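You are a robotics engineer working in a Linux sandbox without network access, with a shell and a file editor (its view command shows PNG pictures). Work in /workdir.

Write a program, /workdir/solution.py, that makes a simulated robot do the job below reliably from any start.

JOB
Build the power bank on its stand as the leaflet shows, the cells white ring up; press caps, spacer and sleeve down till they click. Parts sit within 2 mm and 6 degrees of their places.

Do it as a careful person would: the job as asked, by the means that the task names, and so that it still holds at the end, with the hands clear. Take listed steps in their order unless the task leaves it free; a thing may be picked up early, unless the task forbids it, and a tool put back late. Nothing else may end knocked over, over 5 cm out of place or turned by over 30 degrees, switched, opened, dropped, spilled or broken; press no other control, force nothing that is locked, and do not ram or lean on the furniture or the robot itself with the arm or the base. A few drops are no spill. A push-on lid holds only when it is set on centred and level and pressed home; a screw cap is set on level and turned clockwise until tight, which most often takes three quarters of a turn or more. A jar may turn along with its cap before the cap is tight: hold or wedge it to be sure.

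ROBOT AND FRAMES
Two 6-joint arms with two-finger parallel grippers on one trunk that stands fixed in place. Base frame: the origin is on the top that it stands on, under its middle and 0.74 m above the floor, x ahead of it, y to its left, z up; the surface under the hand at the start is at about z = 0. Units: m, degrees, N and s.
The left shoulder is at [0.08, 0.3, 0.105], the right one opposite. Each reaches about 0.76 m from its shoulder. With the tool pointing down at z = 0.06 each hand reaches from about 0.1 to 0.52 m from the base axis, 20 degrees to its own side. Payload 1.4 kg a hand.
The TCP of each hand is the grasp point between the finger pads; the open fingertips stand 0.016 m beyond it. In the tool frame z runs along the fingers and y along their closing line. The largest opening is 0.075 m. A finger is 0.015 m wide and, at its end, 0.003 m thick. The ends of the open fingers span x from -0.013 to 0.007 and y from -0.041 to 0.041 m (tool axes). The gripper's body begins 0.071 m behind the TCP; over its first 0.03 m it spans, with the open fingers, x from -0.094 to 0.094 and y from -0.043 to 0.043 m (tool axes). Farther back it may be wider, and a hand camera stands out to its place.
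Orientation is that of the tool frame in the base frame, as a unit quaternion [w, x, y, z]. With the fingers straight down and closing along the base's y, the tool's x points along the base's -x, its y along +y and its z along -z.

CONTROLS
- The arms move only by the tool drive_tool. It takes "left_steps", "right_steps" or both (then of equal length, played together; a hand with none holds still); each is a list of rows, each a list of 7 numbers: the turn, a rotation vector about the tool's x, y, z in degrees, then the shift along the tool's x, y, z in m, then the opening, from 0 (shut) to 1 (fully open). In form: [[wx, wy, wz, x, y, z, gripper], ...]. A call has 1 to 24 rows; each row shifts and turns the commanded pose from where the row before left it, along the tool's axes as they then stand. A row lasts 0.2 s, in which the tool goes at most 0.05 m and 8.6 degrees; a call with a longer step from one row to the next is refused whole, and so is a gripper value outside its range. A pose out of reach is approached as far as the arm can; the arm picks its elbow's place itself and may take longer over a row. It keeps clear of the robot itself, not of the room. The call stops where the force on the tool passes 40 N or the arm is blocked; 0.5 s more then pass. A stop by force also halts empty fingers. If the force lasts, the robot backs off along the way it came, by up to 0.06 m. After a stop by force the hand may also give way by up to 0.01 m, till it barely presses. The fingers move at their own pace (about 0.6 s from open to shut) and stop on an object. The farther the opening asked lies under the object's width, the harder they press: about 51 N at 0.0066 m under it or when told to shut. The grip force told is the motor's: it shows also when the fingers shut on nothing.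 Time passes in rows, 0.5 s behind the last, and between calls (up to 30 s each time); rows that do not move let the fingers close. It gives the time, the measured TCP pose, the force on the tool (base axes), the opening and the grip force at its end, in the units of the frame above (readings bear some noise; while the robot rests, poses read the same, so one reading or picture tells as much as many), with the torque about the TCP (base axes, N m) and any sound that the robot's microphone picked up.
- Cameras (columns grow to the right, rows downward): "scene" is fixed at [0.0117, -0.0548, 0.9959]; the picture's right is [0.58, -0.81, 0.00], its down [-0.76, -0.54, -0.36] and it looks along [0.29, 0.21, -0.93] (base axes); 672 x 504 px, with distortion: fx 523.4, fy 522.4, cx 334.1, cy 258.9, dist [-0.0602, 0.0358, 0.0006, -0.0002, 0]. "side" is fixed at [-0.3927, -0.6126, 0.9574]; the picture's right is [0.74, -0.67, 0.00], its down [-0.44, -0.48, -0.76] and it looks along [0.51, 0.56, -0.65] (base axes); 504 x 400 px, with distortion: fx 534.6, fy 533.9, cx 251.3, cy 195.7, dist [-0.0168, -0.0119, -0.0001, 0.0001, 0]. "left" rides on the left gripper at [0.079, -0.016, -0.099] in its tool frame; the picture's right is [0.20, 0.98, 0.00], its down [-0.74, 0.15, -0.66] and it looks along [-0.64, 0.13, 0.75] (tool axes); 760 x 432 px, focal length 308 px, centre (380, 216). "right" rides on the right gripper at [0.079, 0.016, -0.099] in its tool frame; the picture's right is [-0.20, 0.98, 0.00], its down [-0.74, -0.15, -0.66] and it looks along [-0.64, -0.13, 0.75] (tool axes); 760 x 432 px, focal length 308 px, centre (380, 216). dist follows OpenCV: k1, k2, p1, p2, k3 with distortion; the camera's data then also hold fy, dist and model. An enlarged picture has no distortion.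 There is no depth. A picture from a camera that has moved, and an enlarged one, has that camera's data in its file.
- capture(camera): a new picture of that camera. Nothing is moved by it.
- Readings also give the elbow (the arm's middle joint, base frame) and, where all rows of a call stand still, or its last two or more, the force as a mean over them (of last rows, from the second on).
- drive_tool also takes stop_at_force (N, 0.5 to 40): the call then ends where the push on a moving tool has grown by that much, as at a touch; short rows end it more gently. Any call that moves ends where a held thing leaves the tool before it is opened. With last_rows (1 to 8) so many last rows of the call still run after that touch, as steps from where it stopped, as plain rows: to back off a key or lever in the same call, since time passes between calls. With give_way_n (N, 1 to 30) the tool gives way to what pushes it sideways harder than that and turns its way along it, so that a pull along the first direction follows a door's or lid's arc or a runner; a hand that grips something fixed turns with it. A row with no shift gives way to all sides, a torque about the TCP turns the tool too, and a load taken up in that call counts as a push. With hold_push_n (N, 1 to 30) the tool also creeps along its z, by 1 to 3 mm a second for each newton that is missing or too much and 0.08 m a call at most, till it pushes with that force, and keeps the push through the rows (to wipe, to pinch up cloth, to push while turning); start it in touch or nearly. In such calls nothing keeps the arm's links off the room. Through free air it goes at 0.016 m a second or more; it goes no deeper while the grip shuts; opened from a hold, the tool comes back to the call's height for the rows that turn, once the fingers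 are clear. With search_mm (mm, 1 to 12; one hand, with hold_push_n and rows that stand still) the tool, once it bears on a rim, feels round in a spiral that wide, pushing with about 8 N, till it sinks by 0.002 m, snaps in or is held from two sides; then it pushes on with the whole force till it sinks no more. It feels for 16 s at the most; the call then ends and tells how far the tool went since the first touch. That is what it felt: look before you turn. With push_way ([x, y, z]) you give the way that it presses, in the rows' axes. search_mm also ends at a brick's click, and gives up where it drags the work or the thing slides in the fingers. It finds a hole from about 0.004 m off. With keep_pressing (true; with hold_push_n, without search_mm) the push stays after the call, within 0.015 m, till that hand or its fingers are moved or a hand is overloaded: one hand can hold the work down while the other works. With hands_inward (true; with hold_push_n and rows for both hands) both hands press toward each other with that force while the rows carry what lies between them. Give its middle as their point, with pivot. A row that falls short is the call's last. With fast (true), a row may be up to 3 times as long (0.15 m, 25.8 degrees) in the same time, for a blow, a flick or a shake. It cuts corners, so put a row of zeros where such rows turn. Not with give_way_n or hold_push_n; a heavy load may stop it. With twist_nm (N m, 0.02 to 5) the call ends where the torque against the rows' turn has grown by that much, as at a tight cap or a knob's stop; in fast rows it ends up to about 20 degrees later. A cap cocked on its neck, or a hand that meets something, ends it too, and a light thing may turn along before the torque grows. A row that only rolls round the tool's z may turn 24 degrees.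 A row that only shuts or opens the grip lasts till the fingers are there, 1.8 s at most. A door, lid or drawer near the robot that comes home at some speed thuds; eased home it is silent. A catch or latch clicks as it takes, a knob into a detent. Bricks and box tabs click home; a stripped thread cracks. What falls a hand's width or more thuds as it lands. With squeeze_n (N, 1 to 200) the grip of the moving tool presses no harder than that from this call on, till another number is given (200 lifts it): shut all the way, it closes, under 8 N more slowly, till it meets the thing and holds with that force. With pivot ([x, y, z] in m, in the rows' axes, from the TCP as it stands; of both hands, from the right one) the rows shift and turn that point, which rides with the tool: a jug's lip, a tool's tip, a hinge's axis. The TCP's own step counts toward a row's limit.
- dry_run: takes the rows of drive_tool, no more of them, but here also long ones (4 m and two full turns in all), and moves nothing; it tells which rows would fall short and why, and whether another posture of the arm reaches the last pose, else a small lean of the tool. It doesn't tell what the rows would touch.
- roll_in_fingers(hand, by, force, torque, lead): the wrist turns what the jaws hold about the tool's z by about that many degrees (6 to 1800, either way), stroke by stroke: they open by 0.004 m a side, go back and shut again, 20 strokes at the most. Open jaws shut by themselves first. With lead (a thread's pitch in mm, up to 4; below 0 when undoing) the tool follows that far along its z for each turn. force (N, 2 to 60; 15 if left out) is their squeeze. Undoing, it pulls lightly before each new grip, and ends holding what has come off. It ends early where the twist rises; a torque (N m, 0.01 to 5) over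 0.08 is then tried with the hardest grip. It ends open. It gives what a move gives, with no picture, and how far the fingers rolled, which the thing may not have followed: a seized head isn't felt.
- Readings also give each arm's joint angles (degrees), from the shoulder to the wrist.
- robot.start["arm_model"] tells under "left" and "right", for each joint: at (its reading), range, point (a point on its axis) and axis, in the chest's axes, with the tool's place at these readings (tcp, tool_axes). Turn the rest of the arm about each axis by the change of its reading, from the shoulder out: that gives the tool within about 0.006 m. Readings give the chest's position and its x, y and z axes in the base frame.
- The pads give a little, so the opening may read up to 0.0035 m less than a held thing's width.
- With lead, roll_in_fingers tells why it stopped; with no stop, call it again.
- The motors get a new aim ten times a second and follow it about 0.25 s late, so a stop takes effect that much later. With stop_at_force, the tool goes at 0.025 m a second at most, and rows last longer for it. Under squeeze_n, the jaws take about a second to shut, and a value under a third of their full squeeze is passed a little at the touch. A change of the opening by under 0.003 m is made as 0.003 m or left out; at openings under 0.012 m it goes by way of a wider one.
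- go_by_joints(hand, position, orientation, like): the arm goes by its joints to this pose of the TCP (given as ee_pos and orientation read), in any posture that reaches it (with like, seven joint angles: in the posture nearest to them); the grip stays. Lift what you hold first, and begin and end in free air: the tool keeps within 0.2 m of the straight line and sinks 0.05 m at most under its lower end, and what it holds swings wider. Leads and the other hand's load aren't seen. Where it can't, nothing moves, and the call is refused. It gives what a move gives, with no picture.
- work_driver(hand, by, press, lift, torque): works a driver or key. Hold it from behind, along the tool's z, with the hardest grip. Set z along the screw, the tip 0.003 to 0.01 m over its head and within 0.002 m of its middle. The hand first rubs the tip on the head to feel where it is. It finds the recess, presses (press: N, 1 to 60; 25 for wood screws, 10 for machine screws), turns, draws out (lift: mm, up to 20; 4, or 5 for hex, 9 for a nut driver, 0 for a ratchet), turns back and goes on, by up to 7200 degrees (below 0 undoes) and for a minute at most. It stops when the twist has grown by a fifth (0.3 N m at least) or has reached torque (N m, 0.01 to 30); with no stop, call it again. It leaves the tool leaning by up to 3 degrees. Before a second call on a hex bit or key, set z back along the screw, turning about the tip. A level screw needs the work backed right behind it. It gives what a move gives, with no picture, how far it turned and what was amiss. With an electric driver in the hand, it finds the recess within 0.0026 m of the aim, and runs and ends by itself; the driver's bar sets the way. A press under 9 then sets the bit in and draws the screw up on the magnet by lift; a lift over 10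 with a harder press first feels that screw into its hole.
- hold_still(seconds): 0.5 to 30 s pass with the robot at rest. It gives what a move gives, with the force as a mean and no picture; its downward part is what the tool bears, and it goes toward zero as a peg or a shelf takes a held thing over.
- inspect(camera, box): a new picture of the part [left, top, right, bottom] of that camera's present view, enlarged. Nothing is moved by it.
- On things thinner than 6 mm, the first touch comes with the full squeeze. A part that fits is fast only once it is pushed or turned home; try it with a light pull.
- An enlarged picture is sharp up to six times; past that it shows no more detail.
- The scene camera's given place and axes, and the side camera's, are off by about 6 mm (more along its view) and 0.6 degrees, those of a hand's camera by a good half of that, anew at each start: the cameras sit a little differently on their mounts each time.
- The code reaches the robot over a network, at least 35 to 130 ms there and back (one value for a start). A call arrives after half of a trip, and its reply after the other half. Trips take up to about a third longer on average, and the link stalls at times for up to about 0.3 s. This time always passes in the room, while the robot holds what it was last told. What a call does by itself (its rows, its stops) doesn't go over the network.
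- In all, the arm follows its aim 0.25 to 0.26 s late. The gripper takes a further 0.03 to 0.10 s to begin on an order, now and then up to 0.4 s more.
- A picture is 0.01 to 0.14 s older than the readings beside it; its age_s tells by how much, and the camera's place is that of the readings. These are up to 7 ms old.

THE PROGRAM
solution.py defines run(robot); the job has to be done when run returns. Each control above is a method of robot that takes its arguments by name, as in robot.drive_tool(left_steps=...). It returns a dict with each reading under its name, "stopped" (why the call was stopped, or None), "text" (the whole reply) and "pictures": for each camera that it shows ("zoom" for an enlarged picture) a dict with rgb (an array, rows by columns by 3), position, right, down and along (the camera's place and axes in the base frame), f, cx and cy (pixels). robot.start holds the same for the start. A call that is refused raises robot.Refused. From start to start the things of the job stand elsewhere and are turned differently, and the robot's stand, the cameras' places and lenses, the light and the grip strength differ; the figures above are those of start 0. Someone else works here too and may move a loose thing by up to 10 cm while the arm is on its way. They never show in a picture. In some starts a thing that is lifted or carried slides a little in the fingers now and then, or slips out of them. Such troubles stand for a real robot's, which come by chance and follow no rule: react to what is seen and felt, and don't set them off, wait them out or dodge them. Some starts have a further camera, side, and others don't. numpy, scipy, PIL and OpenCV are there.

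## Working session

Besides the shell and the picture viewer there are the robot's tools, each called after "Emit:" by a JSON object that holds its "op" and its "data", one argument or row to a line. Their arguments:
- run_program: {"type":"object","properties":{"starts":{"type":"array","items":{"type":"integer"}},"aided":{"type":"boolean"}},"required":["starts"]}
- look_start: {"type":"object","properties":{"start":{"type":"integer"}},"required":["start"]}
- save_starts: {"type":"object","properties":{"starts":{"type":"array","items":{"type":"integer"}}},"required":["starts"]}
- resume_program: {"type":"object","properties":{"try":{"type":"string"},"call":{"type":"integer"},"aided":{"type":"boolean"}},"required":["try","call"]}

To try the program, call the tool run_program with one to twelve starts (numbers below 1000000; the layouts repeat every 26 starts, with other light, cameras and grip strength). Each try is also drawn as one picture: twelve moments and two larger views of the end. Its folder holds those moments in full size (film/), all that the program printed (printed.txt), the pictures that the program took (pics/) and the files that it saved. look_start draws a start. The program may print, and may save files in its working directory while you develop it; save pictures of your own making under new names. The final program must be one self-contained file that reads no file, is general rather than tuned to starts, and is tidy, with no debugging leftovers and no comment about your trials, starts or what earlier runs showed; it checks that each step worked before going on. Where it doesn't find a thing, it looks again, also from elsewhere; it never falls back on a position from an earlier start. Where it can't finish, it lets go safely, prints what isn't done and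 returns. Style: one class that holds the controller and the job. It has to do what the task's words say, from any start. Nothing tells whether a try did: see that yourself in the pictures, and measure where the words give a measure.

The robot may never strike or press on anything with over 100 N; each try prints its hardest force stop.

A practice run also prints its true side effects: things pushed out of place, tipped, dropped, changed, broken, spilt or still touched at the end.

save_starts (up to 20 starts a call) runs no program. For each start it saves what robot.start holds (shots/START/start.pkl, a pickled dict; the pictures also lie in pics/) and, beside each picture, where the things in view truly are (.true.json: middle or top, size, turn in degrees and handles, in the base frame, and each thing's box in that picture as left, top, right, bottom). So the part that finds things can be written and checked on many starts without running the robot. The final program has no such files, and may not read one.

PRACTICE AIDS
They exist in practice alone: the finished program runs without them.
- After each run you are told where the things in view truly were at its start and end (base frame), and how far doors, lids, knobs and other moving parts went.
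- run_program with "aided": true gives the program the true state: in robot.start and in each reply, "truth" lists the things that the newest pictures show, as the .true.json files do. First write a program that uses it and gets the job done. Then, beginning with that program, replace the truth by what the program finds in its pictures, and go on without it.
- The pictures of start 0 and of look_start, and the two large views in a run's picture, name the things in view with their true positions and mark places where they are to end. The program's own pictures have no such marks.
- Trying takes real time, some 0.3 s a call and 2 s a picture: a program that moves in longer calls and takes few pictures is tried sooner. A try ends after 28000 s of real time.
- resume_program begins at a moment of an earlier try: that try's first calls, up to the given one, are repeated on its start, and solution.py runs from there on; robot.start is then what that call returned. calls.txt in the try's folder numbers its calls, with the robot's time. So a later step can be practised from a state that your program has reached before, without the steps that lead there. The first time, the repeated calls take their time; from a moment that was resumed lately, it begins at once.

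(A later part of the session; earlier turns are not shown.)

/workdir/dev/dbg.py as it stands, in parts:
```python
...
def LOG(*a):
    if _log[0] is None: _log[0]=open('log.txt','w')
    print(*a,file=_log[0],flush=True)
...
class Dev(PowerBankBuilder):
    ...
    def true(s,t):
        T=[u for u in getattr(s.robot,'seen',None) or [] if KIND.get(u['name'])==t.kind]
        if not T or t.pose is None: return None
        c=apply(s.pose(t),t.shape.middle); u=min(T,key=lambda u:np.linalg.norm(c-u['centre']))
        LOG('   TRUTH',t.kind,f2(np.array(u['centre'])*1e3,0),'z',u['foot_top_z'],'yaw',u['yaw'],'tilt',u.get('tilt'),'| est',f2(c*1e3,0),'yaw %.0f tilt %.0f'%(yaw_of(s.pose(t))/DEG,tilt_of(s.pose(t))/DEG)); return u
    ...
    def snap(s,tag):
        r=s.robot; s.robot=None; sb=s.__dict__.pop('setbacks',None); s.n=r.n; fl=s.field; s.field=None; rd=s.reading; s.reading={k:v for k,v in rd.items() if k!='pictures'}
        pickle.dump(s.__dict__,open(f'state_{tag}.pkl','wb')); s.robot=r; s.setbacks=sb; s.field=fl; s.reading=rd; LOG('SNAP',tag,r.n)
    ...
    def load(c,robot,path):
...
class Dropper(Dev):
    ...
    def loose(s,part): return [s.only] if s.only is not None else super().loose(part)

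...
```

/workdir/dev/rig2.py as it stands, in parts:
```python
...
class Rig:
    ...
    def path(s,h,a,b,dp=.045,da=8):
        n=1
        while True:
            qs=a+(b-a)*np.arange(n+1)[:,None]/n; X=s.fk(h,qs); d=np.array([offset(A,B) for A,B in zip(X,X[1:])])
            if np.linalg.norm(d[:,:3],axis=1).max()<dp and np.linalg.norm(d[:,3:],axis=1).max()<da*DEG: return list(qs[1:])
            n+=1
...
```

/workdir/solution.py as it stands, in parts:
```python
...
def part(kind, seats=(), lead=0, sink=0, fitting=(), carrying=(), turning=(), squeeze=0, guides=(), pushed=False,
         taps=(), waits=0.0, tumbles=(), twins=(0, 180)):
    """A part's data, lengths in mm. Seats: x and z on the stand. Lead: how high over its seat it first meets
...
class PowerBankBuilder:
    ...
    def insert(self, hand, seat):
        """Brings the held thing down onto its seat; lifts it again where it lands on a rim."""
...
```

View /workdir/runs/062_start201/film.png

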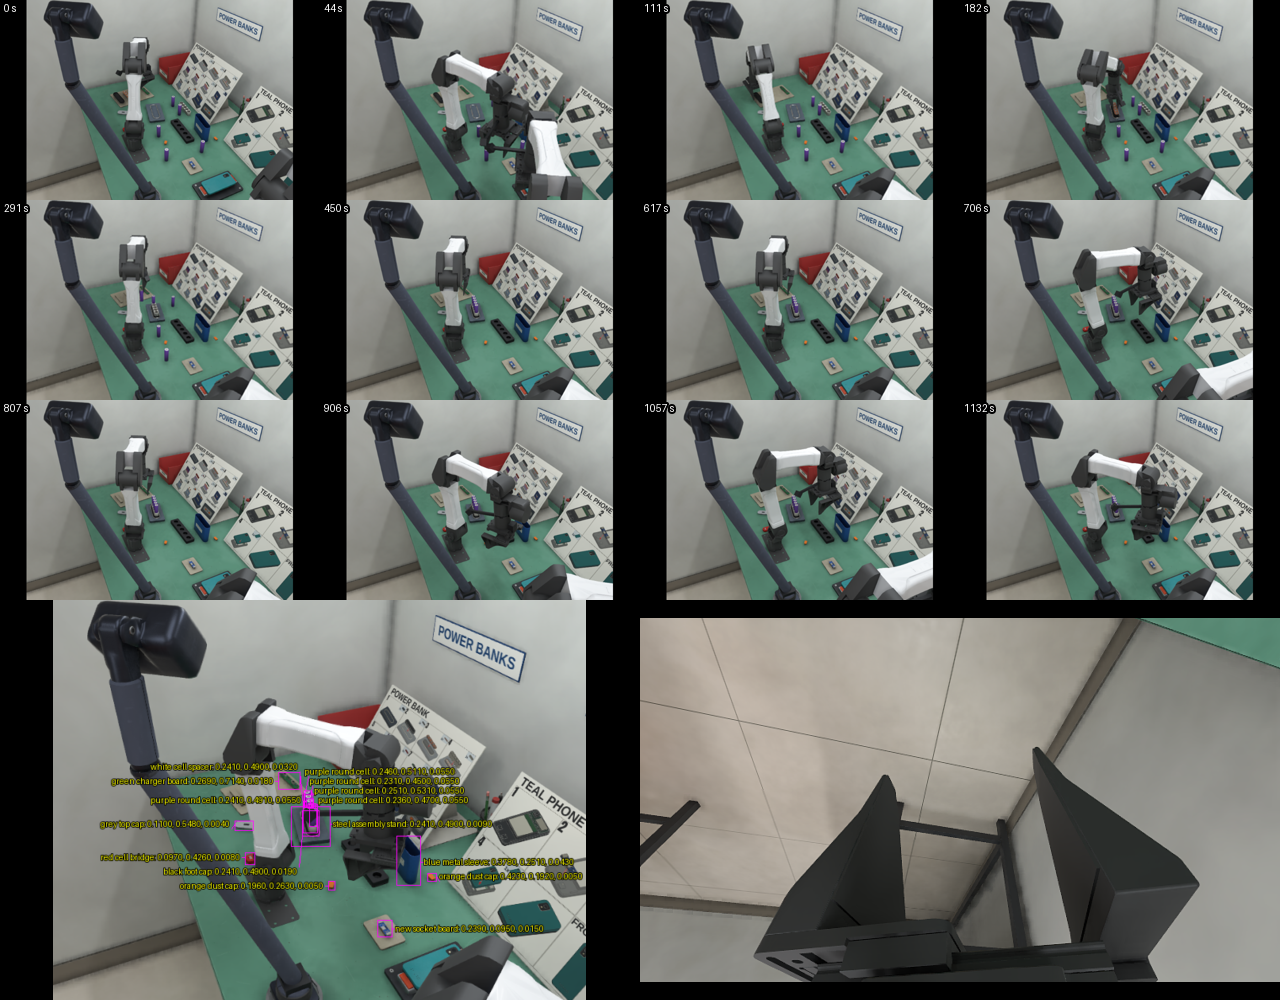

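Emit:
{"op": "look_start", "data": {
  "start": 201
}}

```text
clock: 0.0
left_ee_pos: [0.1865, 0.6296, 0.1094]
left_orientation: [-0.004, -0.01, 1.0, 0.002]
left_contact_force: [-0.1, 1.0, -0.2]
left_torque: [0.01, 0.0, -0.02]
left_width: 0.0749
left_finger_force: 0.1
left_joint angles: [-62.5, 22.2, 0.0, 81.7, 76.2, 90.5, -61.4]
left_elbow: [0.1148, 0.406, 0.35]
right_ee_pos: [0.3974, -0.2955, 0.1223]
right_orientation: [-0.01, -0.002, 1.0, 0.005]
right_contact_force: [-0.3, 0.4, 0.0]
right_torque: [-0.02, -0.01, -0.01]
right_width: 0.0749
right_finger_force: 0.0
right_joint angles: [0.4, 25.9, 0.0, 73.6, 81.7, 89.4, 0.3]
right_elbow: [0.1949, -0.2989, 0.343]
chest position: [-0.0, 0.0, 0.105]
chest axes: [[1.0, 0.0, 0.0], [0.0, 1.0, 0.0], [0.0, 0.0, 1.0]]
pictures: runs/063_start201/pics/000_scene.png, runs/063_start201/pics/000_right.png, runs/063_start201/pics/000_left.png, runs/063_start201/pics/000_side.png
```

View /workdir/runs/063_start201/pics/000_scene.png

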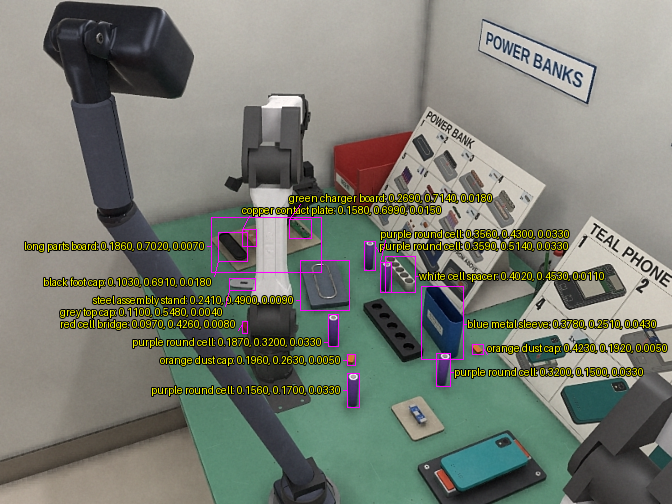

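```bash
cd /workdir; sed -n 76,125p src/f_job.py; grep -n "def stance" -A12 src/g_class.py; grep -n "def overview" -A14 src/g_class.py; grep -n "def likely_places" -A28 src/d_vision.py; for d in runs/0[45]*_start{19,45,71,97,123,149} runs/06*_start149; do [ -f $d/log.txt ] && echo $d $(grep -m2 "adopt.*bridge" $d/log.txt | cut -c1-90); done
```

```text
    part('dust cap', [(x, 103.5) for x in PORTS], 5, 4, grips(12, [5]),
         grips(12, [3]) + grips(20, [4], leans=range(-60, 61, 10), spin=90, cost=1), grips(6, [5.6], roll=180),
         15, ('top cap', 'sleeve'), taps=[(x, 9, 0) for x in (0, 1, -1)], tumbles=[(EX, 59), (EX, 90), (EX, 180)]))}

# Where there is no room for a straight grip, the fingers come askew, and the part gives way as they close.
SKEW_ANGLES = np.array([*itertools.product((0, -15, 15), (0, -18, 18)), (-30, 0), (30, 0)])
SKEWS = np.array([shift(z=TIP) @ turn(EX, a) @ turn(EZ, b) @ shift(z=-TIP) for a, b in SKEW_ANGLES * DEG])
SKEW_COSTS = np.abs(SKEW_ANGLES).sum(1) / 3
MEETINGS = np.array([flat(x, y, 0.19, yaw * DEG) @ turn(EY, -lean * DEG) @ DOWN @ turn(EZ, roll * DEG)
                     for x in (0.23, 0.29) for y in (-0.05, 0.05) for yaw in range(-90, 91, 30)
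                     for lean in (40, 65, 90) for roll in range(-90, 91, 30)])
PASSING = 30
LOOKALIKES = (('spacer', 'top cap'), ('foot cap', 'holder', 'fingers'))
PEEKS = np.array([turn(EZ, yaw * DEG) @ turn(EY, lean * DEG) @ DOWN @ shift(*back) for yaw in range(0, 360, 20)
                  for lean in (-30, -15, 0, 15, 30) for back in ((0.015, 0, -0.09), (0.03, 0, -0.13))])
SEARCH_ORDER = ['stand', 'plate', 'sleeve', 'top cap', 'bridge', 'board', 'spacer', 'holder', 'foot cap',
                *['dust cap'] * 2, *['cell'] * 5]

# The sleeve is too wide to be gripped as it lies. One finger dips into an open end, under the upper wall,
# and tips it up about its far edge till the wall is in line with the fingers and can be pinched.
ENDS = np.array([np.eye(4), shift(z=86 * MM) @ turn(EY, np.pi)])
RIM, FAR_EDGE, BITE = shift(0, 14.1 * MM, 86 * MM), shift(y=-14.7 * MM), 20 * MM
DIPS = np.array([28, 35, 42]) * DEG
PINCHES = np.array([shift(x * MM, 0, -BITE) @ turn(EY, lean * DEG) @ DOWN @ flip @ shift(z=-TIP)
                    for x in (-22, 0, 22) for lean in range(-45, 46, 15) for flip in FLIPS])


def hooking(dip, share):
    """In the lying sleeve's axes: where a pinch is counted from, when that share of the tipping is done."""
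    tipped = FAR_EDGE @ turn(EX, -share * dip) @ inv(FAR_EDGE)
    return tipped @ RIM @ turn(EX, (share - 1) * dip) @ shift(y=(1 - share) * BITE * np.tan(dip) / 2)


BEFORE, HOOKED, TIPPED = (np.array([hooking(dip, share) @ shift(z=back) @ PINCHES for dip in DIPS])
                          for share, back in ((0, BITE + 14 * MM), (0, 0), (1, 0)))
HOOK_COSTS = np.array([[-6], [-4], [4]]) + (PINCHES[:, 0, 3] / 0.025) ** 2

SIGNS = {'left': np.array([-1, 1, 1, 1, 1, -1]), 'right': np.array([1, 1, 1, 1, -1, 1])}
FRICTION = np.array([0.4, 1.0, 0.75, 0.55, 0.45, 0.35]) * DEG
SCATTER = np.array([0.1, 0.2, 0.27, 0.15, 0.08, 0.13]) * DEG
BACK = np.array([1.3, 1.5, 1.8, 1.5, 1.3, 1.5]) * DEG
OFFSETS = np.array([1.6, 0.8, 1.0, 3, 2, 3.5]) * DEG
DRIFT = np.array([0.15, 0.35, 0.2, 0.2, 0.15, 0.15]) * DEG
PLAY, TOUCH, CAUTION = 0.1 * DEG, 6.5, 4 * MM
SHOULDER_ONLY = np.eye(6)[1]
STILL, SLIP = np.zeros((6, 6)), spread(4, 0.1, 4, 0.5, 7, 0.3)
SHOVE = spread(6, 6, 0.1, 0.1, 0.1, 3)
SURVEYS = (((0, 0), (45, 0)), ((20, 0), (60, 90)), ((35, 90), (0, 90), (0, -90)))
LOOKOUTS = ((60, 60), (-45, 60), (60, -45), (0, 0), (-80, 30), (30, -80))

698:    def stance(self, hand, bearing, radius=0.2, lean=3):
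699-        """The folded arm, its hand over everything on the table."""
700-        return inverse(hand.base, flat(*hand.base, bearing) @ shift(radius, 0, 0.165) @ turn(EY, -lean * DEG) @ DOWN)
701-
702-    def room(self):
703-        if self.field is None:
704-            self.field = distance_field(self.heights, self.bins)
705-        return self.field
706-
707-    def clearance(self, hand, q, near=(), width=None):
708-        """The room that the arm has to spare in each posture. The fingers may touch the near things. With
709-        a width, it is that of the empty hand, so wide open, when the other arm is out of the way."""
710-        q, carried = np.nan_to_num(q), hand_balls(hand, width or max(hand.opening, self.width(hand)))
155:    def overview(self):
156-        """A sharp view from the scene camera."""
157-        whole = self.robot.capture(camera='scene')['pictures']['scene']
158-        tile = self.scene.size / 3
159-        boxes = [np.clip(np.r_[tile * at - 3, tile * np.add(at, 1) + 3], 0, np.tile(self.scene.size, 2))
160-                 for at in itertools.product(range(3), repeat=2)]
161-        view = mosaic(whole, [self.robot.inspect(camera='scene', box=b.tolist())['pictures']['zoom'] for b in boxes], 3)
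162-        view.camera, view.fingers = self.scene, []
163-        self.loosen(self.scene, spread(0.5, 0.5, 0.5, 0.03, 0.03, 0.03))
164-        return view
165-
166-    def kept(self, view):
167-        """Ties a hand's view to the place where it was taken, so that it still serves after the hand has moved."""
168-        node = self.new_node('camera', view.camera, np.eye(4), STILL)
169-        self.attach(node, None)
280:def likely_places(view, eye, kind, rest, count):
281-    """Places at which the resting thing's colour fills its outline and the bench shows round it, best first."""
282-    to_camera = inv(eye)
283-    corners = apply(rest, MODELS[kind].corners)
284-    low, high = corners.min(0), corners.max(0)
285-    size = (high - low)[:2] / 2
286-    heights = (0.8 * high[2], 0.45 * high[2]) if high[2] > 0.04 else (high[2],)
287-    scale = view.f / max(eye[2, 3], 0.1)
288-    kernel = cv2.getStructuringElement(cv2.MORPH_ELLIPSE, (2 * int(scale * min(0.013, size.min() * 1.15)) + 1,) * 2)
289-    ground = coloured(view, 'card') if low[2] > 0.01 and kind != 'stand' else coloured(view, 'card', 'table')
290-    tinted = coloured(view, kind)
291-    if kind == 'cell':  # from above, little but its white top shows
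292-        own = (cv2.dilate(tinted.astype(np.uint8), kernel) > 0) & ~ground
293-    else:
294-        own = cv2.morphologyEx(cleaned(tinted, 1 if kind == 'spacer' else 2), cv2.MORPH_CLOSE, kernel) > 0
295-    way = rays(view, np.argwhere(own[::2, ::2])[:, ::-1] * 2) @ eye[:3, :3].T
296-    way = way[way[:, 2] < -0.1]
297-    pitch = np.clip(size.min() / 3, 3 * MM, 7 * MM)
298-    spots = np.rint((eye[:2, 3] + way[:, :2] * (heights[0] - eye[2, 3]) / way[:, 2:]) / pitch)
299-    spots = np.unique(spots @ [1, 1j]) * pitch
300-    spots = np.c_[spots.real, spots.imag, np.zeros(len(spots))]
301-    spots = spots[np.all((spots[:, :2] > BENCH[0]) & (spots[:, :2] < BENCH[1]), 1)]
302-    square = np.stack(np.meshgrid(np.linspace(-0.85, 0.85, 6), np.linspace(-0.7, 0.7, 3)), -1).reshape(-1, 2)
303-    border = np.array([(x, y) for x in np.linspace(-1, 1, 5) for y in (-1, 0, 1) if max(abs(x), abs(y)) == 1])
304-    within = np.vstack([np.c_[square * size, np.full(len(square), z)] for z in heights])
305-    around = [np.c_[border * (size + 7 * MM), np.full(len(border), z)] for z in (low[2], high[2])]
306-    yaws = np.arange(0, np.pi, 10 * DEG) if size.max() > 1.2 * size.min() else np.zeros(1)
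307-    scores = np.zeros((len(spots), len(yaws)))
308-    middles = apply(to_camera, spots)[:, None].astype(np.float32)
runs/046_start19 36 adopt bridge scene f1274 OK m1.00 s1.00 [0.0 0.0 0.0 0.0 0.0 0.0]
runs/053_start71
runs/055_start97 36 adopt bridge scene f1524 OK m1.00 s1.00 [0.0 0.0 0.0 0.0 0.0 0.0]
runs/060_start149 36 adopt bridge scene f1923 OK m1.00 s1.00 [0.0 0.0 0.0 0.0 0.0 0.0]
runs/061_start149 36 adopt bridge scene f1923 OK m1.00 s1.00 [0.0 0.0 0.0 0.0 0.0 0.0]
```

```bash
cd /workdir; cat dev/dbg.py | head -120; python3 - <<'E'
import json,glob
for s in (19,):
    for f in glob.glob(f'/workdir/shots/{s}/**/*scene*.true.json',recursive=True)[:1]:
        d=json.load(open(f)); d=d if isinstance(d,list) else d.get('things',d)
        print([ (t.get('name'),t.get('middle'),t.get('turn')) for t in d if 'bridge' in str(t)])
E
grep -m1 -h "TRUE.*bridge" runs/053_start71/log.txt; grep -n "bridge" runs/053_start71/log.txt | head -8 | cut -c1-150
```

```text
from lib import *
import lib,os
U=np.array([MM]*3+[DEG]*3)
class Counter:
    def __init__(s,robot,n=0): s._r=robot; s.n=n; s.start=robot.start; s.Refused=robot.Refused; s.last=robot.start; s.truth={}
    def __getattr__(s,k):
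        f=getattr(s._r,k)
        def g(**kw):
            s.n+=1; r=f(**kw)
            if r.get('truth'): s.seen=r['truth']
            if 'text' in r and k not in('inspect','capture'):
                t=[l for l in r['text'].split('\n') if not l.startswith(('left_','right_','chest','clock','truth','stops so far')) and 'allow a turn' not in l]
                if any(t): LOG('   TEXT',' | '.join(t)[:300])
            return r
        return g
_log=[None]
def LOG(*a):
    if _log[0] is None: _log[0]=open('log.txt','w')
    print(*a,file=_log[0],flush=True)
def f2(a,n=2): return '['+' '.join(f'{x:.{n}f}' for x in np.ravel(a))+']'
def pack(v): return Record(**{**{k:x for k,x in v.__dict__.items() if k not in('tints','coarse')},'image':cv2.imencode('.jpg',np.clip(v.image*.8,0,255).astype(np.uint8),[1,97,cv2.IMWRITE_JPEG_SAMPLING_FACTOR,cv2.IMWRITE_JPEG_SAMPLING_FACTOR_444])[1]})
class Dev(PowerBankBuilder):
    keep=True
    def __init__(s,robot):
        super().__init__(Counter(robot)); s.obs=[]
    def note(s,what,*a):
        n=s.robot.n
        if what in('observe','fingers','adopt'):
            view,thing,Z,fit,good=a
            LOG(n,what,thing.kind,getattr(view.camera,'name','kept'),'f%d'%view.f,'OK' if good else 'NO',*(['None'] if fit is None else ['m%.2f s%.2f'%(fit.match,fit.share),f2(offset(Z,fit.pose)/U,1)]))
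            if s.keep and view.image.shape[0]<1000:
                if not hasattr(view,'id'):
                    view.id=len(glob.glob('view*.jpg')); cv2.imwrite('view%03d.jpg'%view.id,np.clip(view.image[...,::-1]*.8,0,255).astype(np.uint8),[1,96])
                with open('obs.pkl','ab') as f: pickle.dump(dict(n=n,id=view.id,f=view.f,centre=view.centre,kind=thing.kind,Z=Z,fit=fit,good=good,held=any(thing.parent is h for h in s.hands),built=getattr(thing,'seat',None) is not None,
                    blockers=[(Y,next((k for k in MODELS if MODELS[k] is m),None) or m.bodies[0][0][0,1]*2-.00036,g) for Y,m,g in (s.blockers(view,thing,Z) if what!='fingers' else [])]),f)
        elif what=='closeup':
            if s.keep:
                s.views=[pack(v) for v in a[1]+a[2]+a[3]]; s.extra=(s.things.index(a[0]) if False else [t is a[0] for t in s.things].index(True),a[4],s.true(a[0])); s.snap('close%d'%n); s.views=None
        elif what=='route': LOG(n,'route',a[0].name,'%.1f'%(a[1]*1e3),f2(np.array(a[2])[:,:3]/DEG,0))
        elif what=='plan':
            l=a[0]; g=s.pose(l.thing)@l.turn@l.grip@l.skew; LOG(n,'PLAN',l.thing.kind,f2(s.pose(l.thing)[:3,3]*1e3,0),'tilt %.0f'%(tilt_of(s.pose(l.thing))/DEG),l.hand.name,'w%.0f'%(l.width*1e3),'skew',f2(rotvec(l.skew[:3,:3])[::2]/DEG,0),'tip',f2(apply(l.grip,EZ*TIP)*1e3,0),'lean %.0f roll %.0f cost %.1f'%(np.arcsin(-g[2,0])/DEG,np.arcsin(g[2,1])/DEG,l.cost),'seat %.0f/%d'%(l.seat[0,3]*1e3,l.seat[0,0]) if l.seat is not None else 'aside')
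        elif what=='misfit': LOG(n,what,a[0].kind,f2(a[1]/U,1),'F',f2([s.push(h) for h in s.hands if h.held],1))
        elif what=='done': s.tell(a[0].kind); s.snap('%s%d'%(a[0].kind.replace(' ',''),len(s.built(a[0].kind))))
        else: LOG(n,what,*[x.kind if hasattr(x,'kind') else f2(x/U) if np.shape(x)==(6,) else f2(x*1e3,0) if np.shape(x)==(3,) else '%.2f'%(x*1e3) if isinstance(x,float) else x for x in a])
    def follow(s,hand,goals,scatter=2.,**o):
        r0=hand.read
        try: super().follow(hand,goals,scatter,**o)
        finally: LOG(s.robot.n,'   mv',hand.name[0],len(goals),'t%.0f'%s.reading['clock'],'d',f2((goals[-1]-r0)/DEG,1),'miss',f2((hand.read-goals[-1])/DEG),'F',f2(s.reading[hand.name+'_contact_force'],1))
    def send(s,hand,aims,**o):
        r0,a0=hand.read,hand.aim
        try: super().send(hand,aims,**o)
        finally:
            if s.keep:
                with open('moves.pkl','ab') as f: pickle.dump(dict(n=s.robot.n,hand=hand.name,r0=r0,a0=a0,aims=np.array(aims),r1=hand.read,held=hand.held and hand.held.kind,F=s.reading[hand.name+'_contact_force'],T=s.reading[hand.name+'_torque'],who=[sys._getframe(k).f_code.co_name for k in (1,2,3,4)],stop=s.reading['stopped'],sag=hand.sag,fr=hand.friction,t=s.reading['clock']),f)
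    def search(s,views):
        if not isinstance(s.robot,Record):
            s.views=[pack(v) for v in views]
            s.snap('search%d'%s.robot.n); s.views=None
        return super().search(views)
    def true(s,t):
        T=[u for u in getattr(s.robot,'seen',None) or [] if KIND.get(u['name'])==t.kind]
        if not T or t.pose is None: return None
        c=apply(s.pose(t),t.shape.middle); u=min(T,key=lambda u:np.linalg.norm(c-u['centre']))
        LOG('   TRUTH',t.kind,f2(np.array(u['centre'])*1e3,0),'z',u['foot_top_z'],'yaw',u['yaw'],'tilt',u.get('tilt'),'| est',f2(c*1e3,0),'yaw %.0f tilt %.0f'%(yaw_of(s.pose(t))/DEG,tilt_of(s.pose(t))/DEG)); return u
    def identify(s,t,*a):
        r=super().identify(t,*a); LOG(s.robot.n,'IDENT',r); s.true(t); return r
    def tell(s,*kinds):
        T=getattr(s.robot,'seen',None)
        if not T: return
        st=[t for t in T if 'stand' in t['name']]
        if st: s.tstand=st[0]
        S=inv(flat(*s.tstand['centre'][:2],0,s.tstand['yaw']*DEG))
        for t in T:
            c=apply(S,t['centre'])
            if KIND.get(t['name']) in kinds and np.linalg.norm(c[:2])<.07: LOG('   TRUE',KIND[t['name']],f2(c*1e3,1),t['foot_top_z'],'yaw',(t['yaw']-s.tstand['yaw']+90)%180-90,'tilt',t.get('tilt'))
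    def snap(s,tag):
        r=s.robot; s.robot=None; sb=s.__dict__.pop('setbacks',None); s.n=r.n; fl=s.field; s.field=None; rd=s.reading; s.reading={k:v for k,v in rd.items() if k!='pictures'}
        pickle.dump(s.__dict__,open(f'state_{tag}.pkl','wb')); s.robot=r; s.setbacks=sb; s.field=fl; s.reading=rd; LOG('SNAP',tag,r.n)
    @classmethod
    def load(c,robot,path):
        s=c.__new__(c); s.__dict__=pickle.load(open(path,'rb')); s.robot=Counter(robot,s.n) if robot else Record(n=0)
        s.setbacks=(Trouble,np.linalg.LinAlgError)+((robot.Refused,) if robot else ())
        for t in s.things:
            t.shape=MODELS[t.kind]; t.part=PARTS[t.kind]
            if not hasattr(t,'seat'): t.seat=np.eye(4) if t.kind=='stand' else None if not t.built else min((x@F for x in t.part.seats for F in FLIPS),key=lambda X:np.abs(X-t.pose).sum())
        if not any(t.kind=='holder' for t in s.things): s.things.insert(7,s.new_node('holder',None,None,np.eye(6),shape=MODELS['holder'],part=PARTS['holder'],seat=None,last=None))
        s.__dict__.setdefault('ribs',[]); s.__dict__.setdefault('bins',np.zeros(COLUMNS.shape[:2],bool)); s.__dict__.setdefault('clicks',0); s.__dict__.setdefault('troubles',np.zeros(16,int)); s.__dict__.setdefault('caution',.004); s.__dict__.setdefault('failures',[]); s.__dict__.setdefault('attempt',None); s.__dict__.setdefault('cards',np.zeros(COLUMNS.shape[:2],bool))
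        for t in s.things: t.__dict__.setdefault('last',None); t.__dict__.setdefault('tried',[]); t.__dict__.setdefault('strayed',False)
        for h in s.hands:
            h.__dict__.setdefault('anchored',True)
            if not hasattr(h,'lag_cov'): h.lag_cov=np.tile(np.diag([0.3 * DEG, 0.15 * DEG]) ** 2, (6, 1, 1))
        for v in getattr(s,'views',None) or []: v.image=cv2.imdecode(v.image,1).astype(np.float32)/.8
        if not robot: s.keep=False
        elif 'left_joint angles' in robot.start:
            old=s.reading; s.reading=robot.start
            d=max(np.abs(s.joints(h.name)-h.read).max()/DEG+100*abs(s.width(h)-old[h.name+'_width'])*5 for h in s.hands); LOG('LOAD diff %.2f'%d)
            assert d<2,'replay diverged %.1f'%d
            s.take_reading(robot.start)
        else: s.reading=dict(s.reading)
        return s

class Dropper(Dev):
    """opens the fingers somewhere on a carry"""
    chance=0.; rng=np.random.default_rng()
    def send(s,hand,aims,**o):
        who=[sys._getframe(k).f_code.co_name for k in (1,2,3,4) ]
        if hand.held and s.chance and ('rise' in who or 'travel' in who) and s.rng.random()<(s.chance*.25 if 'rise' in who else s.chance):
            k=s.rng.integers(min(3,len(aims)-1),len(aims)); rows=[]; keep=hand.opening; s.chance=0
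            X=forward(hand.base,np.array([hand.aim]+list(aims[:k+2])))
            for j,(A,B) in enumerate(zip(X,X[1:])):
                d=offset(A,B); rows.append([*(d[3:]/DEG).tolist(),*d[:3].tolist(),(keep if j<k-1 else s.width(hand)+.005)/.075])
            for f in range(0,len(rows),24): s.take_reading(s.robot.drive_tool(**{hand.name+'_steps':rows[f:f+24]}))
            hand.aim=aims[:k+2][-1]; hand.opening=s.width(hand); LOG(s.robot.n,'INJECT',who[2:],k,len(aims),s.reading['text'].count('thud'))
            s.lose(hand); raise Trouble('injected drop')
        return super().send(hand,aims,**o)
    only=None
    def loose(s,part): return [s.only] if s.only is not None else super().loose(part)

class Camp(Dev):
    """full build in which the fingers open by chance on a carry"""
[('red cell bridge', None, None)]
   TRUE bridge [-0.0 -0.0 87.0] [0.079, 0.094] yaw 0.0 tilt 0
210:138 rough bridge [70 411 42]
589:329 rough bridge [75 410 49]
600:   TRUTH bridge [97 426 8] z [0.0, 0.015] yaw 1.0 tilt 0 | est [101 426 6] yaw -178 tilt 10
602:339 observe bridge kept f1157 OK m1.00 s1.00 [-1.4 -0.2 1.5 -10.6 -0.4 -0.5]
603:339 observe bridge kept f724 OK m0.99 s1.00 [-0.1 -0.8 1.8 -10.3 -0.6 -0.4]
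604:339 observe bridge kept f1157 OK m1.00 s1.00 [-1.4 -2.2 -1.2 -15.0 0.3 0.6]
605:339 observe bridge kept f724 OK m1.00 s1.00 [0.0 -0.9 -1.9 -9.8 0.7 0.5]
606:339 observe bridge kept f1157 OK m0.99 s1.00 [-0.9 1.3 -7.3 -9.1 8.9 5.2]
```

```bash
cd /workdir; cat > dev/sol_find.py <<'E'
import sys; sys.path.insert(0,'/workdir/dev')
from dbg import *
class Find(Dev):
    def build(s):
        s.snap('survey')
        LOG('MISSING',[t.kind for t in s.things if t.pose is None]); print('missing',[t.kind for t in s.things if t.pose is None])
        for t in s.things:
            if t.pose is None and t.part.seats:
                try: s.loose(t.part); print('found',t.kind,s.robot.n)
                except Trouble as e: print(e)
    def withdraw(s): pass
def run(robot):
    Find(robot).run()
E
cp dev/sol_find.py solution.py
```

```text
(no output)
```

Emit:
{"op": "run_program", "data": {
  "starts": [201,71],
  "aided": true
}}

```text
start 201: the program ran to its end; ended at 252 s after 240 calls; force stops 0; side effects: none; picture: runs/064_start201/film.png
truly, at the start (base frame, m): steel assembly stand middle [0.241, 0.49, 0.009], turned -103.0 degrees; copper contact plate middle [0.158, 0.699, 0.015], turned -82.0 degrees; purple round cell middle [0.359, 0.514, 0.033], turned 162.0 degrees; purple round cell middle [0.156, 0.17, 0.033], turned -12.0 degrees; purple round cell middle [0.356, 0.43, 0.033], turned 30.0 degrees; purple round cell middle [0.187, 0.32, 0.033], turned 79.0 degrees; purple round cell middle [0.32, 0.15, 0.033], turned 166.0 degrees; red cell bridge middle [0.097, 0.426, 0.008], turned 1.0 degrees; green charger board middle [0.269, 0.714, 0.018], turned -82.0 degrees; black foot cap middle [0.103, 0.691, 0.018],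 turned -82.0 degrees; white cell spacer middle [0.402, 0.453, 0.011], turned -91.0 degrees; blue metal sleeve middle [0.378, 0.251, 0.043], turned -94.0 degrees; grey top cap middle [0.11, 0.548, 0.004], turned -31.0 degrees; orange dust cap middle [0.423, 0.192, 0.005], turned -90.0 degrees; orange dust cap middle [0.196, 0.263, 0.005], turned -126.0 degrees; long parts board middle [0.186, 0.702, 0.007], turned -82.0 degrees
truly, at the end (base frame, m): steel assembly stand middle [0.241, 0.49, 0.009], turned -103.0 degrees; copper contact plate middle [0.158, 0.699, 0.015], turned -82.0 degrees; purple round cell middle [0.359, 0.514, 0.033], turned 162.0 degrees; purple round cell middle [0.156, 0.17, 0.033], turned -12.0 degrees; purple round cell middle [0.356, 0.43, 0.033], turned 30.0 degrees; purple round cell middle [0.187, 0.32, 0.033], turned 79.0 degrees; purple round cell middle [0.32, 0.15, 0.033], turned 166.0 degrees; red cell bridge middle [0.097, 0.426, 0.008], turned 1.0 degrees; green charger board middle [0.269, 0.714, 0.018], turned -82.0 degrees; black foot cap middle [0.103, 0.691, 0.018], turned -82.0 degrees; white cell spacer middle [0.402, 0.453, 0.011], turned -91.0 degrees; blue metal sleeve middle [0.378, 0.251, 0.043], turned -94.0 degrees; grey top cap middle [0.11, 0.548, 0.004], turned -31.0 degrees; orange dust cap middle [0.423, 0.192, 0.005], turned -90.0 degrees; orange dust cap middle [0.196, 0.263, 0.005], turned -126.0 degrees; black cell holder middle [0.304, 0.305, 0.008], turned -90.0 degrees
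missing ['top cap', 'bridge']
found top cap 131
bridge: a place cannot be seen from close by
no bridge is in sight
Not fitted: foot cap, plate, spacer, cell, bridge, board, sleeve, top cap, dust cap.

start 71: the program ran to its end; ended at 150 s after 193 calls; force stops 0; side effects: none; picture: runs/064_start71/film.png
truly, at the start (base frame, m): steel assembly stand middle [0.241, 0.49, 0.009], turned -103.0 degrees; copper contact plate middle [0.158, 0.699, 0.015], turned -82.0 degrees; purple round cell middle [0.359, 0.514, 0.033], turned 162.0 degrees; purple round cell middle [0.156, 0.17, 0.033], turned -12.0 degrees; purple round cell middle [0.356, 0.43, 0.033], turned 30.0 degrees; purple round cell middle [0.187, 0.32, 0.033], turned 79.0 degrees; purple round cell middle [0.32, 0.15, 0.033], turned 166.0 degrees; red cell bridge middle [0.097, 0.426, 0.008], turned 1.0 degrees; green charger board middle [0.269, 0.714, 0.018], turned -82.0 degrees; black foot cap middle [0.103, 0.691, 0.018], turned -82.0 degrees; white cell spacer middle [0.402, 0.453, 0.011], turned -91.0 degrees; blue metal sleeve middle [0.378, 0.251, 0.043], turned -94.0 degrees; grey top cap middle [0.11, 0.548, 0.004], turned -31.0 degrees; orange dust cap middle [0.423, 0.192, 0.005], turned -90.0 degrees; orange dust cap middle [0.196, 0.263, 0.005], turned -126.0 degrees; long parts board middle [0.186, 0.702, 0.007], turned -82.0 degrees
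truly, at the end (base frame, m): steel assembly stand middle [0.241, 0.49, 0.009], turned -103.0 degrees; copper contact plate middle [0.158, 0.699, 0.015], turned -82.0 degrees; purple round cell middle [0.359, 0.514, 0.033], turned 162.0 degrees; purple round cell middle [0.156, 0.17, 0.033], turned -12.0 degrees; purple round cell middle [0.356, 0.43, 0.033], turned 30.0 degrees; purple round cell middle [0.187, 0.32, 0.033], turned 79.0 degrees; purple round cell middle [0.32, 0.15, 0.033], turned 166.0 degrees; red cell bridge middle [0.097, 0.426, 0.008], turned 1.0 degrees; green charger board middle [0.269, 0.714, 0.018], turned -82.0 degrees; black foot cap middle [0.103, 0.691, 0.018], turned -82.0 degrees; white cell spacer middle [0.402, 0.453, 0.011], turned -91.0 degrees; blue metal sleeve middle [0.378, 0.251, 0.043], turned -94.0 degrees; grey top cap middle [0.11, 0.548, 0.004], turned -31.0 degrees; orange dust cap middle [0.423, 0.192, 0.005], turned -90.0 degrees; orange dust cap middle [0.196, 0.263, 0.005], turned -126.0 degrees; black cell holder middle [0.304, 0.305, 0.008], turned -90.0 degrees
missing ['bridge']
bridge: a place cannot be seen from close by
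bridge: a place cannot be seen from close by
bridge: a place cannot be seen from close by
no bridge is in sight
Not fitted: foot cap, plate, spacer, cell, bridge, board, sleeve, top cap, dust cap.
```

```bash
cd /workdir; cp dev/fallback_062.py solution.py; for s in 201 71; do echo == $s; grep "rough\|IDENT\|identify\|TRUTH\|MISSING\|SNAP\|adopt" runs/064_start$s/log.txt | cut -c1-130 | grep -v "adopt cell\|adopt dust" | head -40; done; sed -n 308,408p src/d_vision.py; cat src/e_room.py | sed -n 1,60p
```

```text
== 201
SNAP search36 36
36 adopt stand scene f1923 OK m0.89 s1.00 [0.0 0.0 0.0 0.0 0.0 0.0]
36 adopt sleeve scene f1923 OK m0.95 s1.00 [0.0 0.0 0.0 0.0 0.0 0.0]
36 adopt board scene f1923 OK m0.77 s1.00 [0.0 0.0 0.0 0.0 0.0 0.0]
36 adopt holder scene f1923 OK m1.00 s1.00 [0.0 0.0 0.0 0.0 0.0 0.0]
36 adopt foot cap scene f1923 OK m0.83 s1.00 [0.0 0.0 0.0 0.0 0.0 0.0]
SNAP search64 64
64 adopt plate kept f307 OK m0.88 s1.00 [0.0 0.0 0.0 0.0 0.0 0.0]
64 adopt spacer kept f307 OK m0.75 s1.00 [0.0 0.0 0.0 0.0 0.0 0.0]
SNAP search108 108
SNAP survey 108
MISSING ['top cap', 'bridge']
SNAP search124 124
124 adopt top cap kept f307 OK m1.00 s1.00 [0.0 0.0 0.0 0.0 0.0 0.0]
124 rough bridge [206 -61 7]
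   TRUTH bridge [97 426 8] z [0.0, 0.015] yaw 1.0 tilt 0 | est [224 -82 24] yaw 127 tilt 38
SNAP close131 131
131 identify bridge 62:0/9 117:0/8 62:0/9 117:0/9 59:0/10 120:0/20 0r:0/12 118:0/8 61:0/16 0:0/24 179:0/38
131 IDENT False
   TRUTH bridge [97 426 8] z [0.0, 0.015] yaw 1.0 tilt 0 | est [249 -66 23] yaw -14 tilt 62
SNAP search145 145
145 rough bridge [449 705 32]
   TRUTH bridge [97 426 8] z [0.0, 0.015] yaw 1.0 tilt 0 | est [453 779 15] yaw 97 tilt 51
SNAP close154 154
154 identify bridge 51:0/30 128:0/48 57:0/32 122:0/31 51:102/67 128:30/54 0r:0/44 162:85/63 17:0/27 71:192/72 108:0/48
154 IDENT False
   TRUTH bridge [97 426 8] z [0.0, 0.015] yaw 1.0 tilt 0 | est [429 770 39] yaw 95 tilt 72
SNAP search168 168
SNAP search182 182
182 rough bridge [442 698 44]
   TRUTH bridge [97 426 8] z [0.0, 0.015] yaw 1.0 tilt 0 | est [442 699 42] yaw -129 tilt 44
SNAP close189 189
189 identify bridge 44:0/0 135:0/0 55:0/0 124:0/0 42:0/0 137:0/0 0r:0/0 137:0/0 42:0/0 0:0/0 180:0/0
189 IDENT False
   TRUTH bridge [97 426 8] z [0.0, 0.015] yaw 1.0 tilt 0 | est [442 699 42] yaw -129 tilt 44
189 rough bridge [206 -53 22]
   TRUTH bridge [97 426 8] z [0.0, 0.015] yaw 1.0 tilt 0 | est [209 -48 26] yaw 66 tilt 27
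SNAP close197 197
197 identify bridge 49:0/20 130:0/13 47:0/12 132:0/10 49:0/20 130:0/14 0r:0/8 135:0/13 44:0/14 0:0/20 179:0/29
197 IDENT False
== 71
SNAP search36 36
36 adopt stand kept f307 OK m0.92 s0.98 [0.0 0.0 0.0 0.0 0.0 0.0]
36 adopt plate scene f1923 OK m1.00 s1.00 [0.0 0.0 0.0 0.0 0.0 0.0]
36 adopt sleeve kept f307 OK m0.97 s1.00 [0.0 0.0 0.0 0.0 0.0 0.0]
36 adopt top cap scene f1923 OK m0.86 s1.00 [0.0 0.0 0.0 0.0 0.0 0.0]
36 adopt board scene f1923 OK m0.94 s1.00 [0.0 0.0 0.0 0.0 0.0 0.0]
36 adopt spacer scene f1923 OK m0.79 s1.00 [0.0 0.0 0.0 0.0 0.0 0.0]
36 adopt holder kept f307 OK m1.00 s0.86 [0.0 0.0 0.0 0.0 0.0 0.0]
36 adopt foot cap scene f1923 OK m1.00 s1.00 [0.0 0.0 0.0 0.0 0.0 0.0]
SNAP search64 64
SNAP search108 108
SNAP survey 108
MISSING ['bridge']
SNAP search124 124
124 rough bridge [69 413 40]
SNAP search137 137
137 rough bridge [65 412 43]
SNAP search151 151
151 rough bridge [67 414 38]
SNAP search165 165
SNAP search179 179
SNAP search193 193
    middles = apply(to_camera, spots)[:, None].astype(np.float32)
    for k, yaw in enumerate(yaws):
        R = to_camera[:3, :3] @ rot(EZ * yaw)
        clear = np.any([lookup(view, ground, middles + ring @ R.T) for ring in around], 0).mean(1)
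        some = clear > 0.3
        spill = np.all([lookup(view, tinted, middles[some] + ring @ R.T) for ring in around], 0).mean(1)
        scores[some, k] = (lookup(view, own, middles[some] + within @ R.T).mean(1) - spill) * (0.3 + 0.7 * clear[some])
    places = []
    while len(places) < count and scores.size and scores.max() > 0.3:
        i, k = np.unravel_index(scores.argmax(), scores.shape)
        places.append(flat(*spots[i], yaws[k]))
        scores[np.linalg.norm(spots - spots[i], axis=1) < max(size.max(), 0.017)] = 0
    return places


def covered(view, patches, margin):
    """Mask of the pixels within a margin of convex patches: (points in the camera's axes, whether it is filled)."""
    mask = np.zeros(view.image.shape[:2], np.uint8)
    for points, filled in patches:
        if points[:, 2].min() > 0.03:
            hull = cv2.convexHull(np.rint(pixels(view, points)).astype(np.int32))
            cv2.polylines(mask, [hull], True, 1, int(2 * margin * view.f / points[:, 2].mean()) + 1)
            if filled:
                cv2.fillConvexPoly(mask, hull, 1)
    return mask > 0


def silhouette(view, X, shape, margin):
    """Mask of the pixels within a margin of a shape that has the pose X in the camera's axes."""
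    return covered(view, [(apply(X, shape.corners), True)], margin)


def grown(mask, by):
    """The mask widened by so many pixels."""
    return cv2.distanceTransform((~mask).astype(np.uint8), cv2.DIST_L2, 3) <= by


def colour_votes(view, kind, explained, scale):
    """How much each pixel speaks for a thing of that kind: its colour does, unless the patch is too wide or
    is explained by something else, and bare ground speaks against it. The scale is in pixels to the metre."""
    size = (MODELS[kind].high - MODELS[kind].low) * scale
    own = cleaned(coloured(view, kind) & ~explained, 2) > 0
    gap, wide = min(0.011 * scale, 0.45 * size[1]), 0.8 * np.linalg.norm(np.sort(size)[:2])
    own = ~grown(~grown(own, gap), gap)
    own &= ~grown(~grown(~own, wide), 1.5 * wide)
    return np.where(own, 1, np.where(coloured(view, 'table', 'card'), -1, -0.25 * ~explained)).astype(np.float32)


def skin(shape, dice, count=120):
    """Points all over a shape, counted from its middle, and the outward area that each stands for."""
    hull = ConvexHull(shape.corners - shape.middle)
    corners = hull.points[hull.simplices]
    areas = np.linalg.norm(np.cross(corners[:, 1] - corners[:, 0], corners[:, 2] - corners[:, 0]), axis=1) / 2
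    faces = np.searchsorted(np.cumsum(areas), (np.arange(count) + 0.5) * areas.sum() / count)
    return np.einsum('ij,ijk->ik', dice.dirichlet(np.ones(3), count), corners[faces]), hull.equations[faces, :3] / count


def likely_poses(sights, shape, rests, region, apart):
    """Poses, however tilted, in which a shape covers the most votes of all the sights, with their merits, best
    first. A sight is a view, its camera's pose and its votes; the region is a box for the shape's middle."""
    dice = np.random.default_rng(0)
    points, areas = np.float32(skin(shape, dice))

    def merit(turns, middles):
        R = np.float32(np.swapaxes(turns.as_matrix(), 1, 2))
        where, facing = points @ R + np.float32(middles[:, None]), areas @ R
        lowest, outside = where[..., 2].min(1), np.abs(middles - middles.clip(*region)).sum(1)
        total = -(np.minimum(lowest, 0) / 0.02) ** 2 - 0.5 * np.abs(lowest) - 10 * outside
        for view, eye, votes in sights:
            ray = where - np.float32(eye[:3, 3])
            shown = np.maximum(-np.sum(facing * unit(ray), -1), 0)
            total += np.sum(shown * lookup(view, votes, ray @ np.float32(eye[:3, :3])), 1)
        return total

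    middles = [region.mean(0)]
    for view, eye, votes in sights:
        way = rays(view, dice.permutation(np.argwhere(votes > 0))[:, ::-1]) @ eye[:3, :3].T
        way = np.tile(way[way[:, 2] < -0.2], (1 + 4000 // (len(way) + 1), 1))
        heights = region[0, 2] + np.ptp(region[:, 2]) * dice.random((len(way), 1)) ** 2
        spots = eye[:3, 3] + way * (heights - eye[2, 3]) / way[:, 2:]
        middles += list(spots[np.all(spots == spots.clip(*region), 1)][:4000])
    middles = np.array(middles)
    turns = (Rotation.from_euler('xyz', dice.normal(0, [0.15, 0.15, 20], middles.shape))
             * Rotation.from_matrix(dice.choice(rests, len(middles))[:, :3, :3]))
    scores, chosen = merit(turns, middles), []
    for _ in range(32):
        chosen.append(scores.argmax())
        scores[np.linalg.norm(middles - middles[chosen[-1]], axis=1) < 0.04] -= 0.03
        scores[chosen[-1]] = -np.inf
    turns, middles, parents = turns[chosen], middles[chosen], np.repeat(np.arange(32), 40)
    for scale in np.geomspace(1, 0.06, 22):
        jumps = dice.normal(0, scale, (len(parents), 6)) * dice.random((len(parents), 6)) ** 2
        jumps[::40] = 0
        turns = Rotation.from_rotvec(0.7 * jumps[:, 3:]) * turns[parents]
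        middles = middles[parents] + 0.025 * jumps[:, :3]
        scores = merit(turns, middles)
        best = np.arange(32) * 40 + scores.reshape(32, 40).argmax(1)
        best = best[np.argsort(-scores[best])]
        turns, middles, scores = turns[best], middles[best], scores[best]
    return [(frame(turns[k].as_matrix(), middles[k]) @ shift(*-shape.middle), scores[k]) for k in range(32)
            if np.all(np.linalg.norm(middles[:k] - middles[k], axis=1) > apart)]


# ---------------------------------------------------------------- the room

GRID = 6 * MM
LEVELS = np.arange(0, 0.34, 0.01)
COLUMNS = np.stack(np.meshgrid(*(np.arange(a, b, GRID) for a, b in BENCH.T), indexing='ij'), -1)
FEET = np.dstack([COLUMNS, np.zeros(COLUMNS.shape[:2])])
FIXTURES = [(shift(), 0.05, 0.03), (shift(), 0.025, 1.0)] + [(frame(p=base), 0.04, 0.15) for base in BASES.values()]
BASE_BOX, UPPER_ARM_RADIUS, POLE_CONE = np.array([0.041, 0.116, 0.057]), 0.053, (0.068, 0.36)
# Each ball on the arm is a blend of the five points of the chain, and has a radius.
ARM_BALLS = np.array([(0.45, 0.55, 0, 0, 0, 0.04), (0, 1, 0, 0, 0, 0.05), (0, 0.75, 0.25, 0, 0, 0.04),
                      (0, 0.5, 0.5, 0, 0, 0.04), (0, 0.25, 0.75, 0, 0, 0.04), (0, 0, 1, 0, 0, 0.045),
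                      (0, 0, 0, 0, 1, 0.048)])
ROUGH_HAND = np.array([(0, 0, -10, 45, 0), (-15, 0, -60, 55, 0), (-65, 0, -60, 55, 0), (65, 0, -95, 35, 0),
                       (-44, 0, -125, 35, 0), (-44, 0, -185, 42, 0)]) * MM
HAND_CORNERS = np.array([(x, y, z) for x, w, z in ((97, 25, -88), (-95, 45, -45), (7, 45, -55), (-80, 20, -200))
                         for y in (-w, w)]) * MM


def free_heights(view, eye, ground):
    """For each column of the bench, the lowest level through which the view sees bare ground."""
    to_camera = inv(eye)
    feet = apply(to_camera, FEET).astype(np.float32)
    heights = np.full(COLUMNS.shape[:2], np.inf)
    for z in LEVELS[LEVELS < eye[2, 3] - 0.03][::-1]:
        heights[lookup(view, ground, feet + (z * to_camera[:3, 2]).astype(np.float32))] = z
    return heights


def solid(mask):
    """The broad patches of a mask of the bench, each filled to its convex hull."""
    mask = binary_opening(binary_closing(mask, np.ones((7, 7))), np.ones((7, 7))).astype(np.uint8)
    for contour in cv2.findContours(mask, cv2.RETR_EXTERNAL, cv2.CHAIN_APPROX_SIMPLE)[0]:
        cv2.fillConvexPoly(mask, cv2.convexHull(contour), 1)
    return mask > 0


def distance_field(heights, bins):
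    """Distances to whatever stands on the bench. What no view looks through is taken to lean back
    like the leaflets, unless it is a bin or the table shows behind it; a row in which no table shows is a wall."""
    heights = heights.copy()
    x, y = COLUMNS[..., 0], COLUMNS[..., 1]
    bare = heights == 0
    far_edge = np.where(bare, x, -np.inf).max(0)
    behind = np.maximum(x - np.maximum(grey_opening(far_edge, 25), 0.42), 0)
    heights = np.minimum(heights, np.maximum(0.03 + 2.2 * behind, np.where(x < 0.4, 0.06, 0.13 * (x < far_edge))))
    heights[bins] = 0.13
    heights[(x < 0) | (np.min([np.hypot(*(COLUMNS - X[:2, 3]).T).T for X, _, _ in FIXTURES], 0) < 0.1)] = 0
    heights[y > y[:, bare.sum(0) > 10].max() - GRID] = np.inf
    across = np.stack([cv2.distanceTransform((heights <= z).astype(np.uint8), cv2.DIST_L2, 5) for z in LEVELS], -1)
    across = np.minimum(across, 100) * GRID
    return np.stack([np.hypot(across, np.maximum(z - LEVELS - 0.005, 0)).min(-1) for z in LEVELS], -1) - np.maximum(
        heights[..., None].clip(0, 1) - LEVELS, 0) / 3


def room_distance(field, points):
    where = np.concatenate([(points[..., :2] - BENCH[0]) / GRID, points[..., 2:] / LEVELS[1]], -1)
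    return map_coordinates(field, np.moveaxis(where, -1, 0), order=1, mode='nearest')
```

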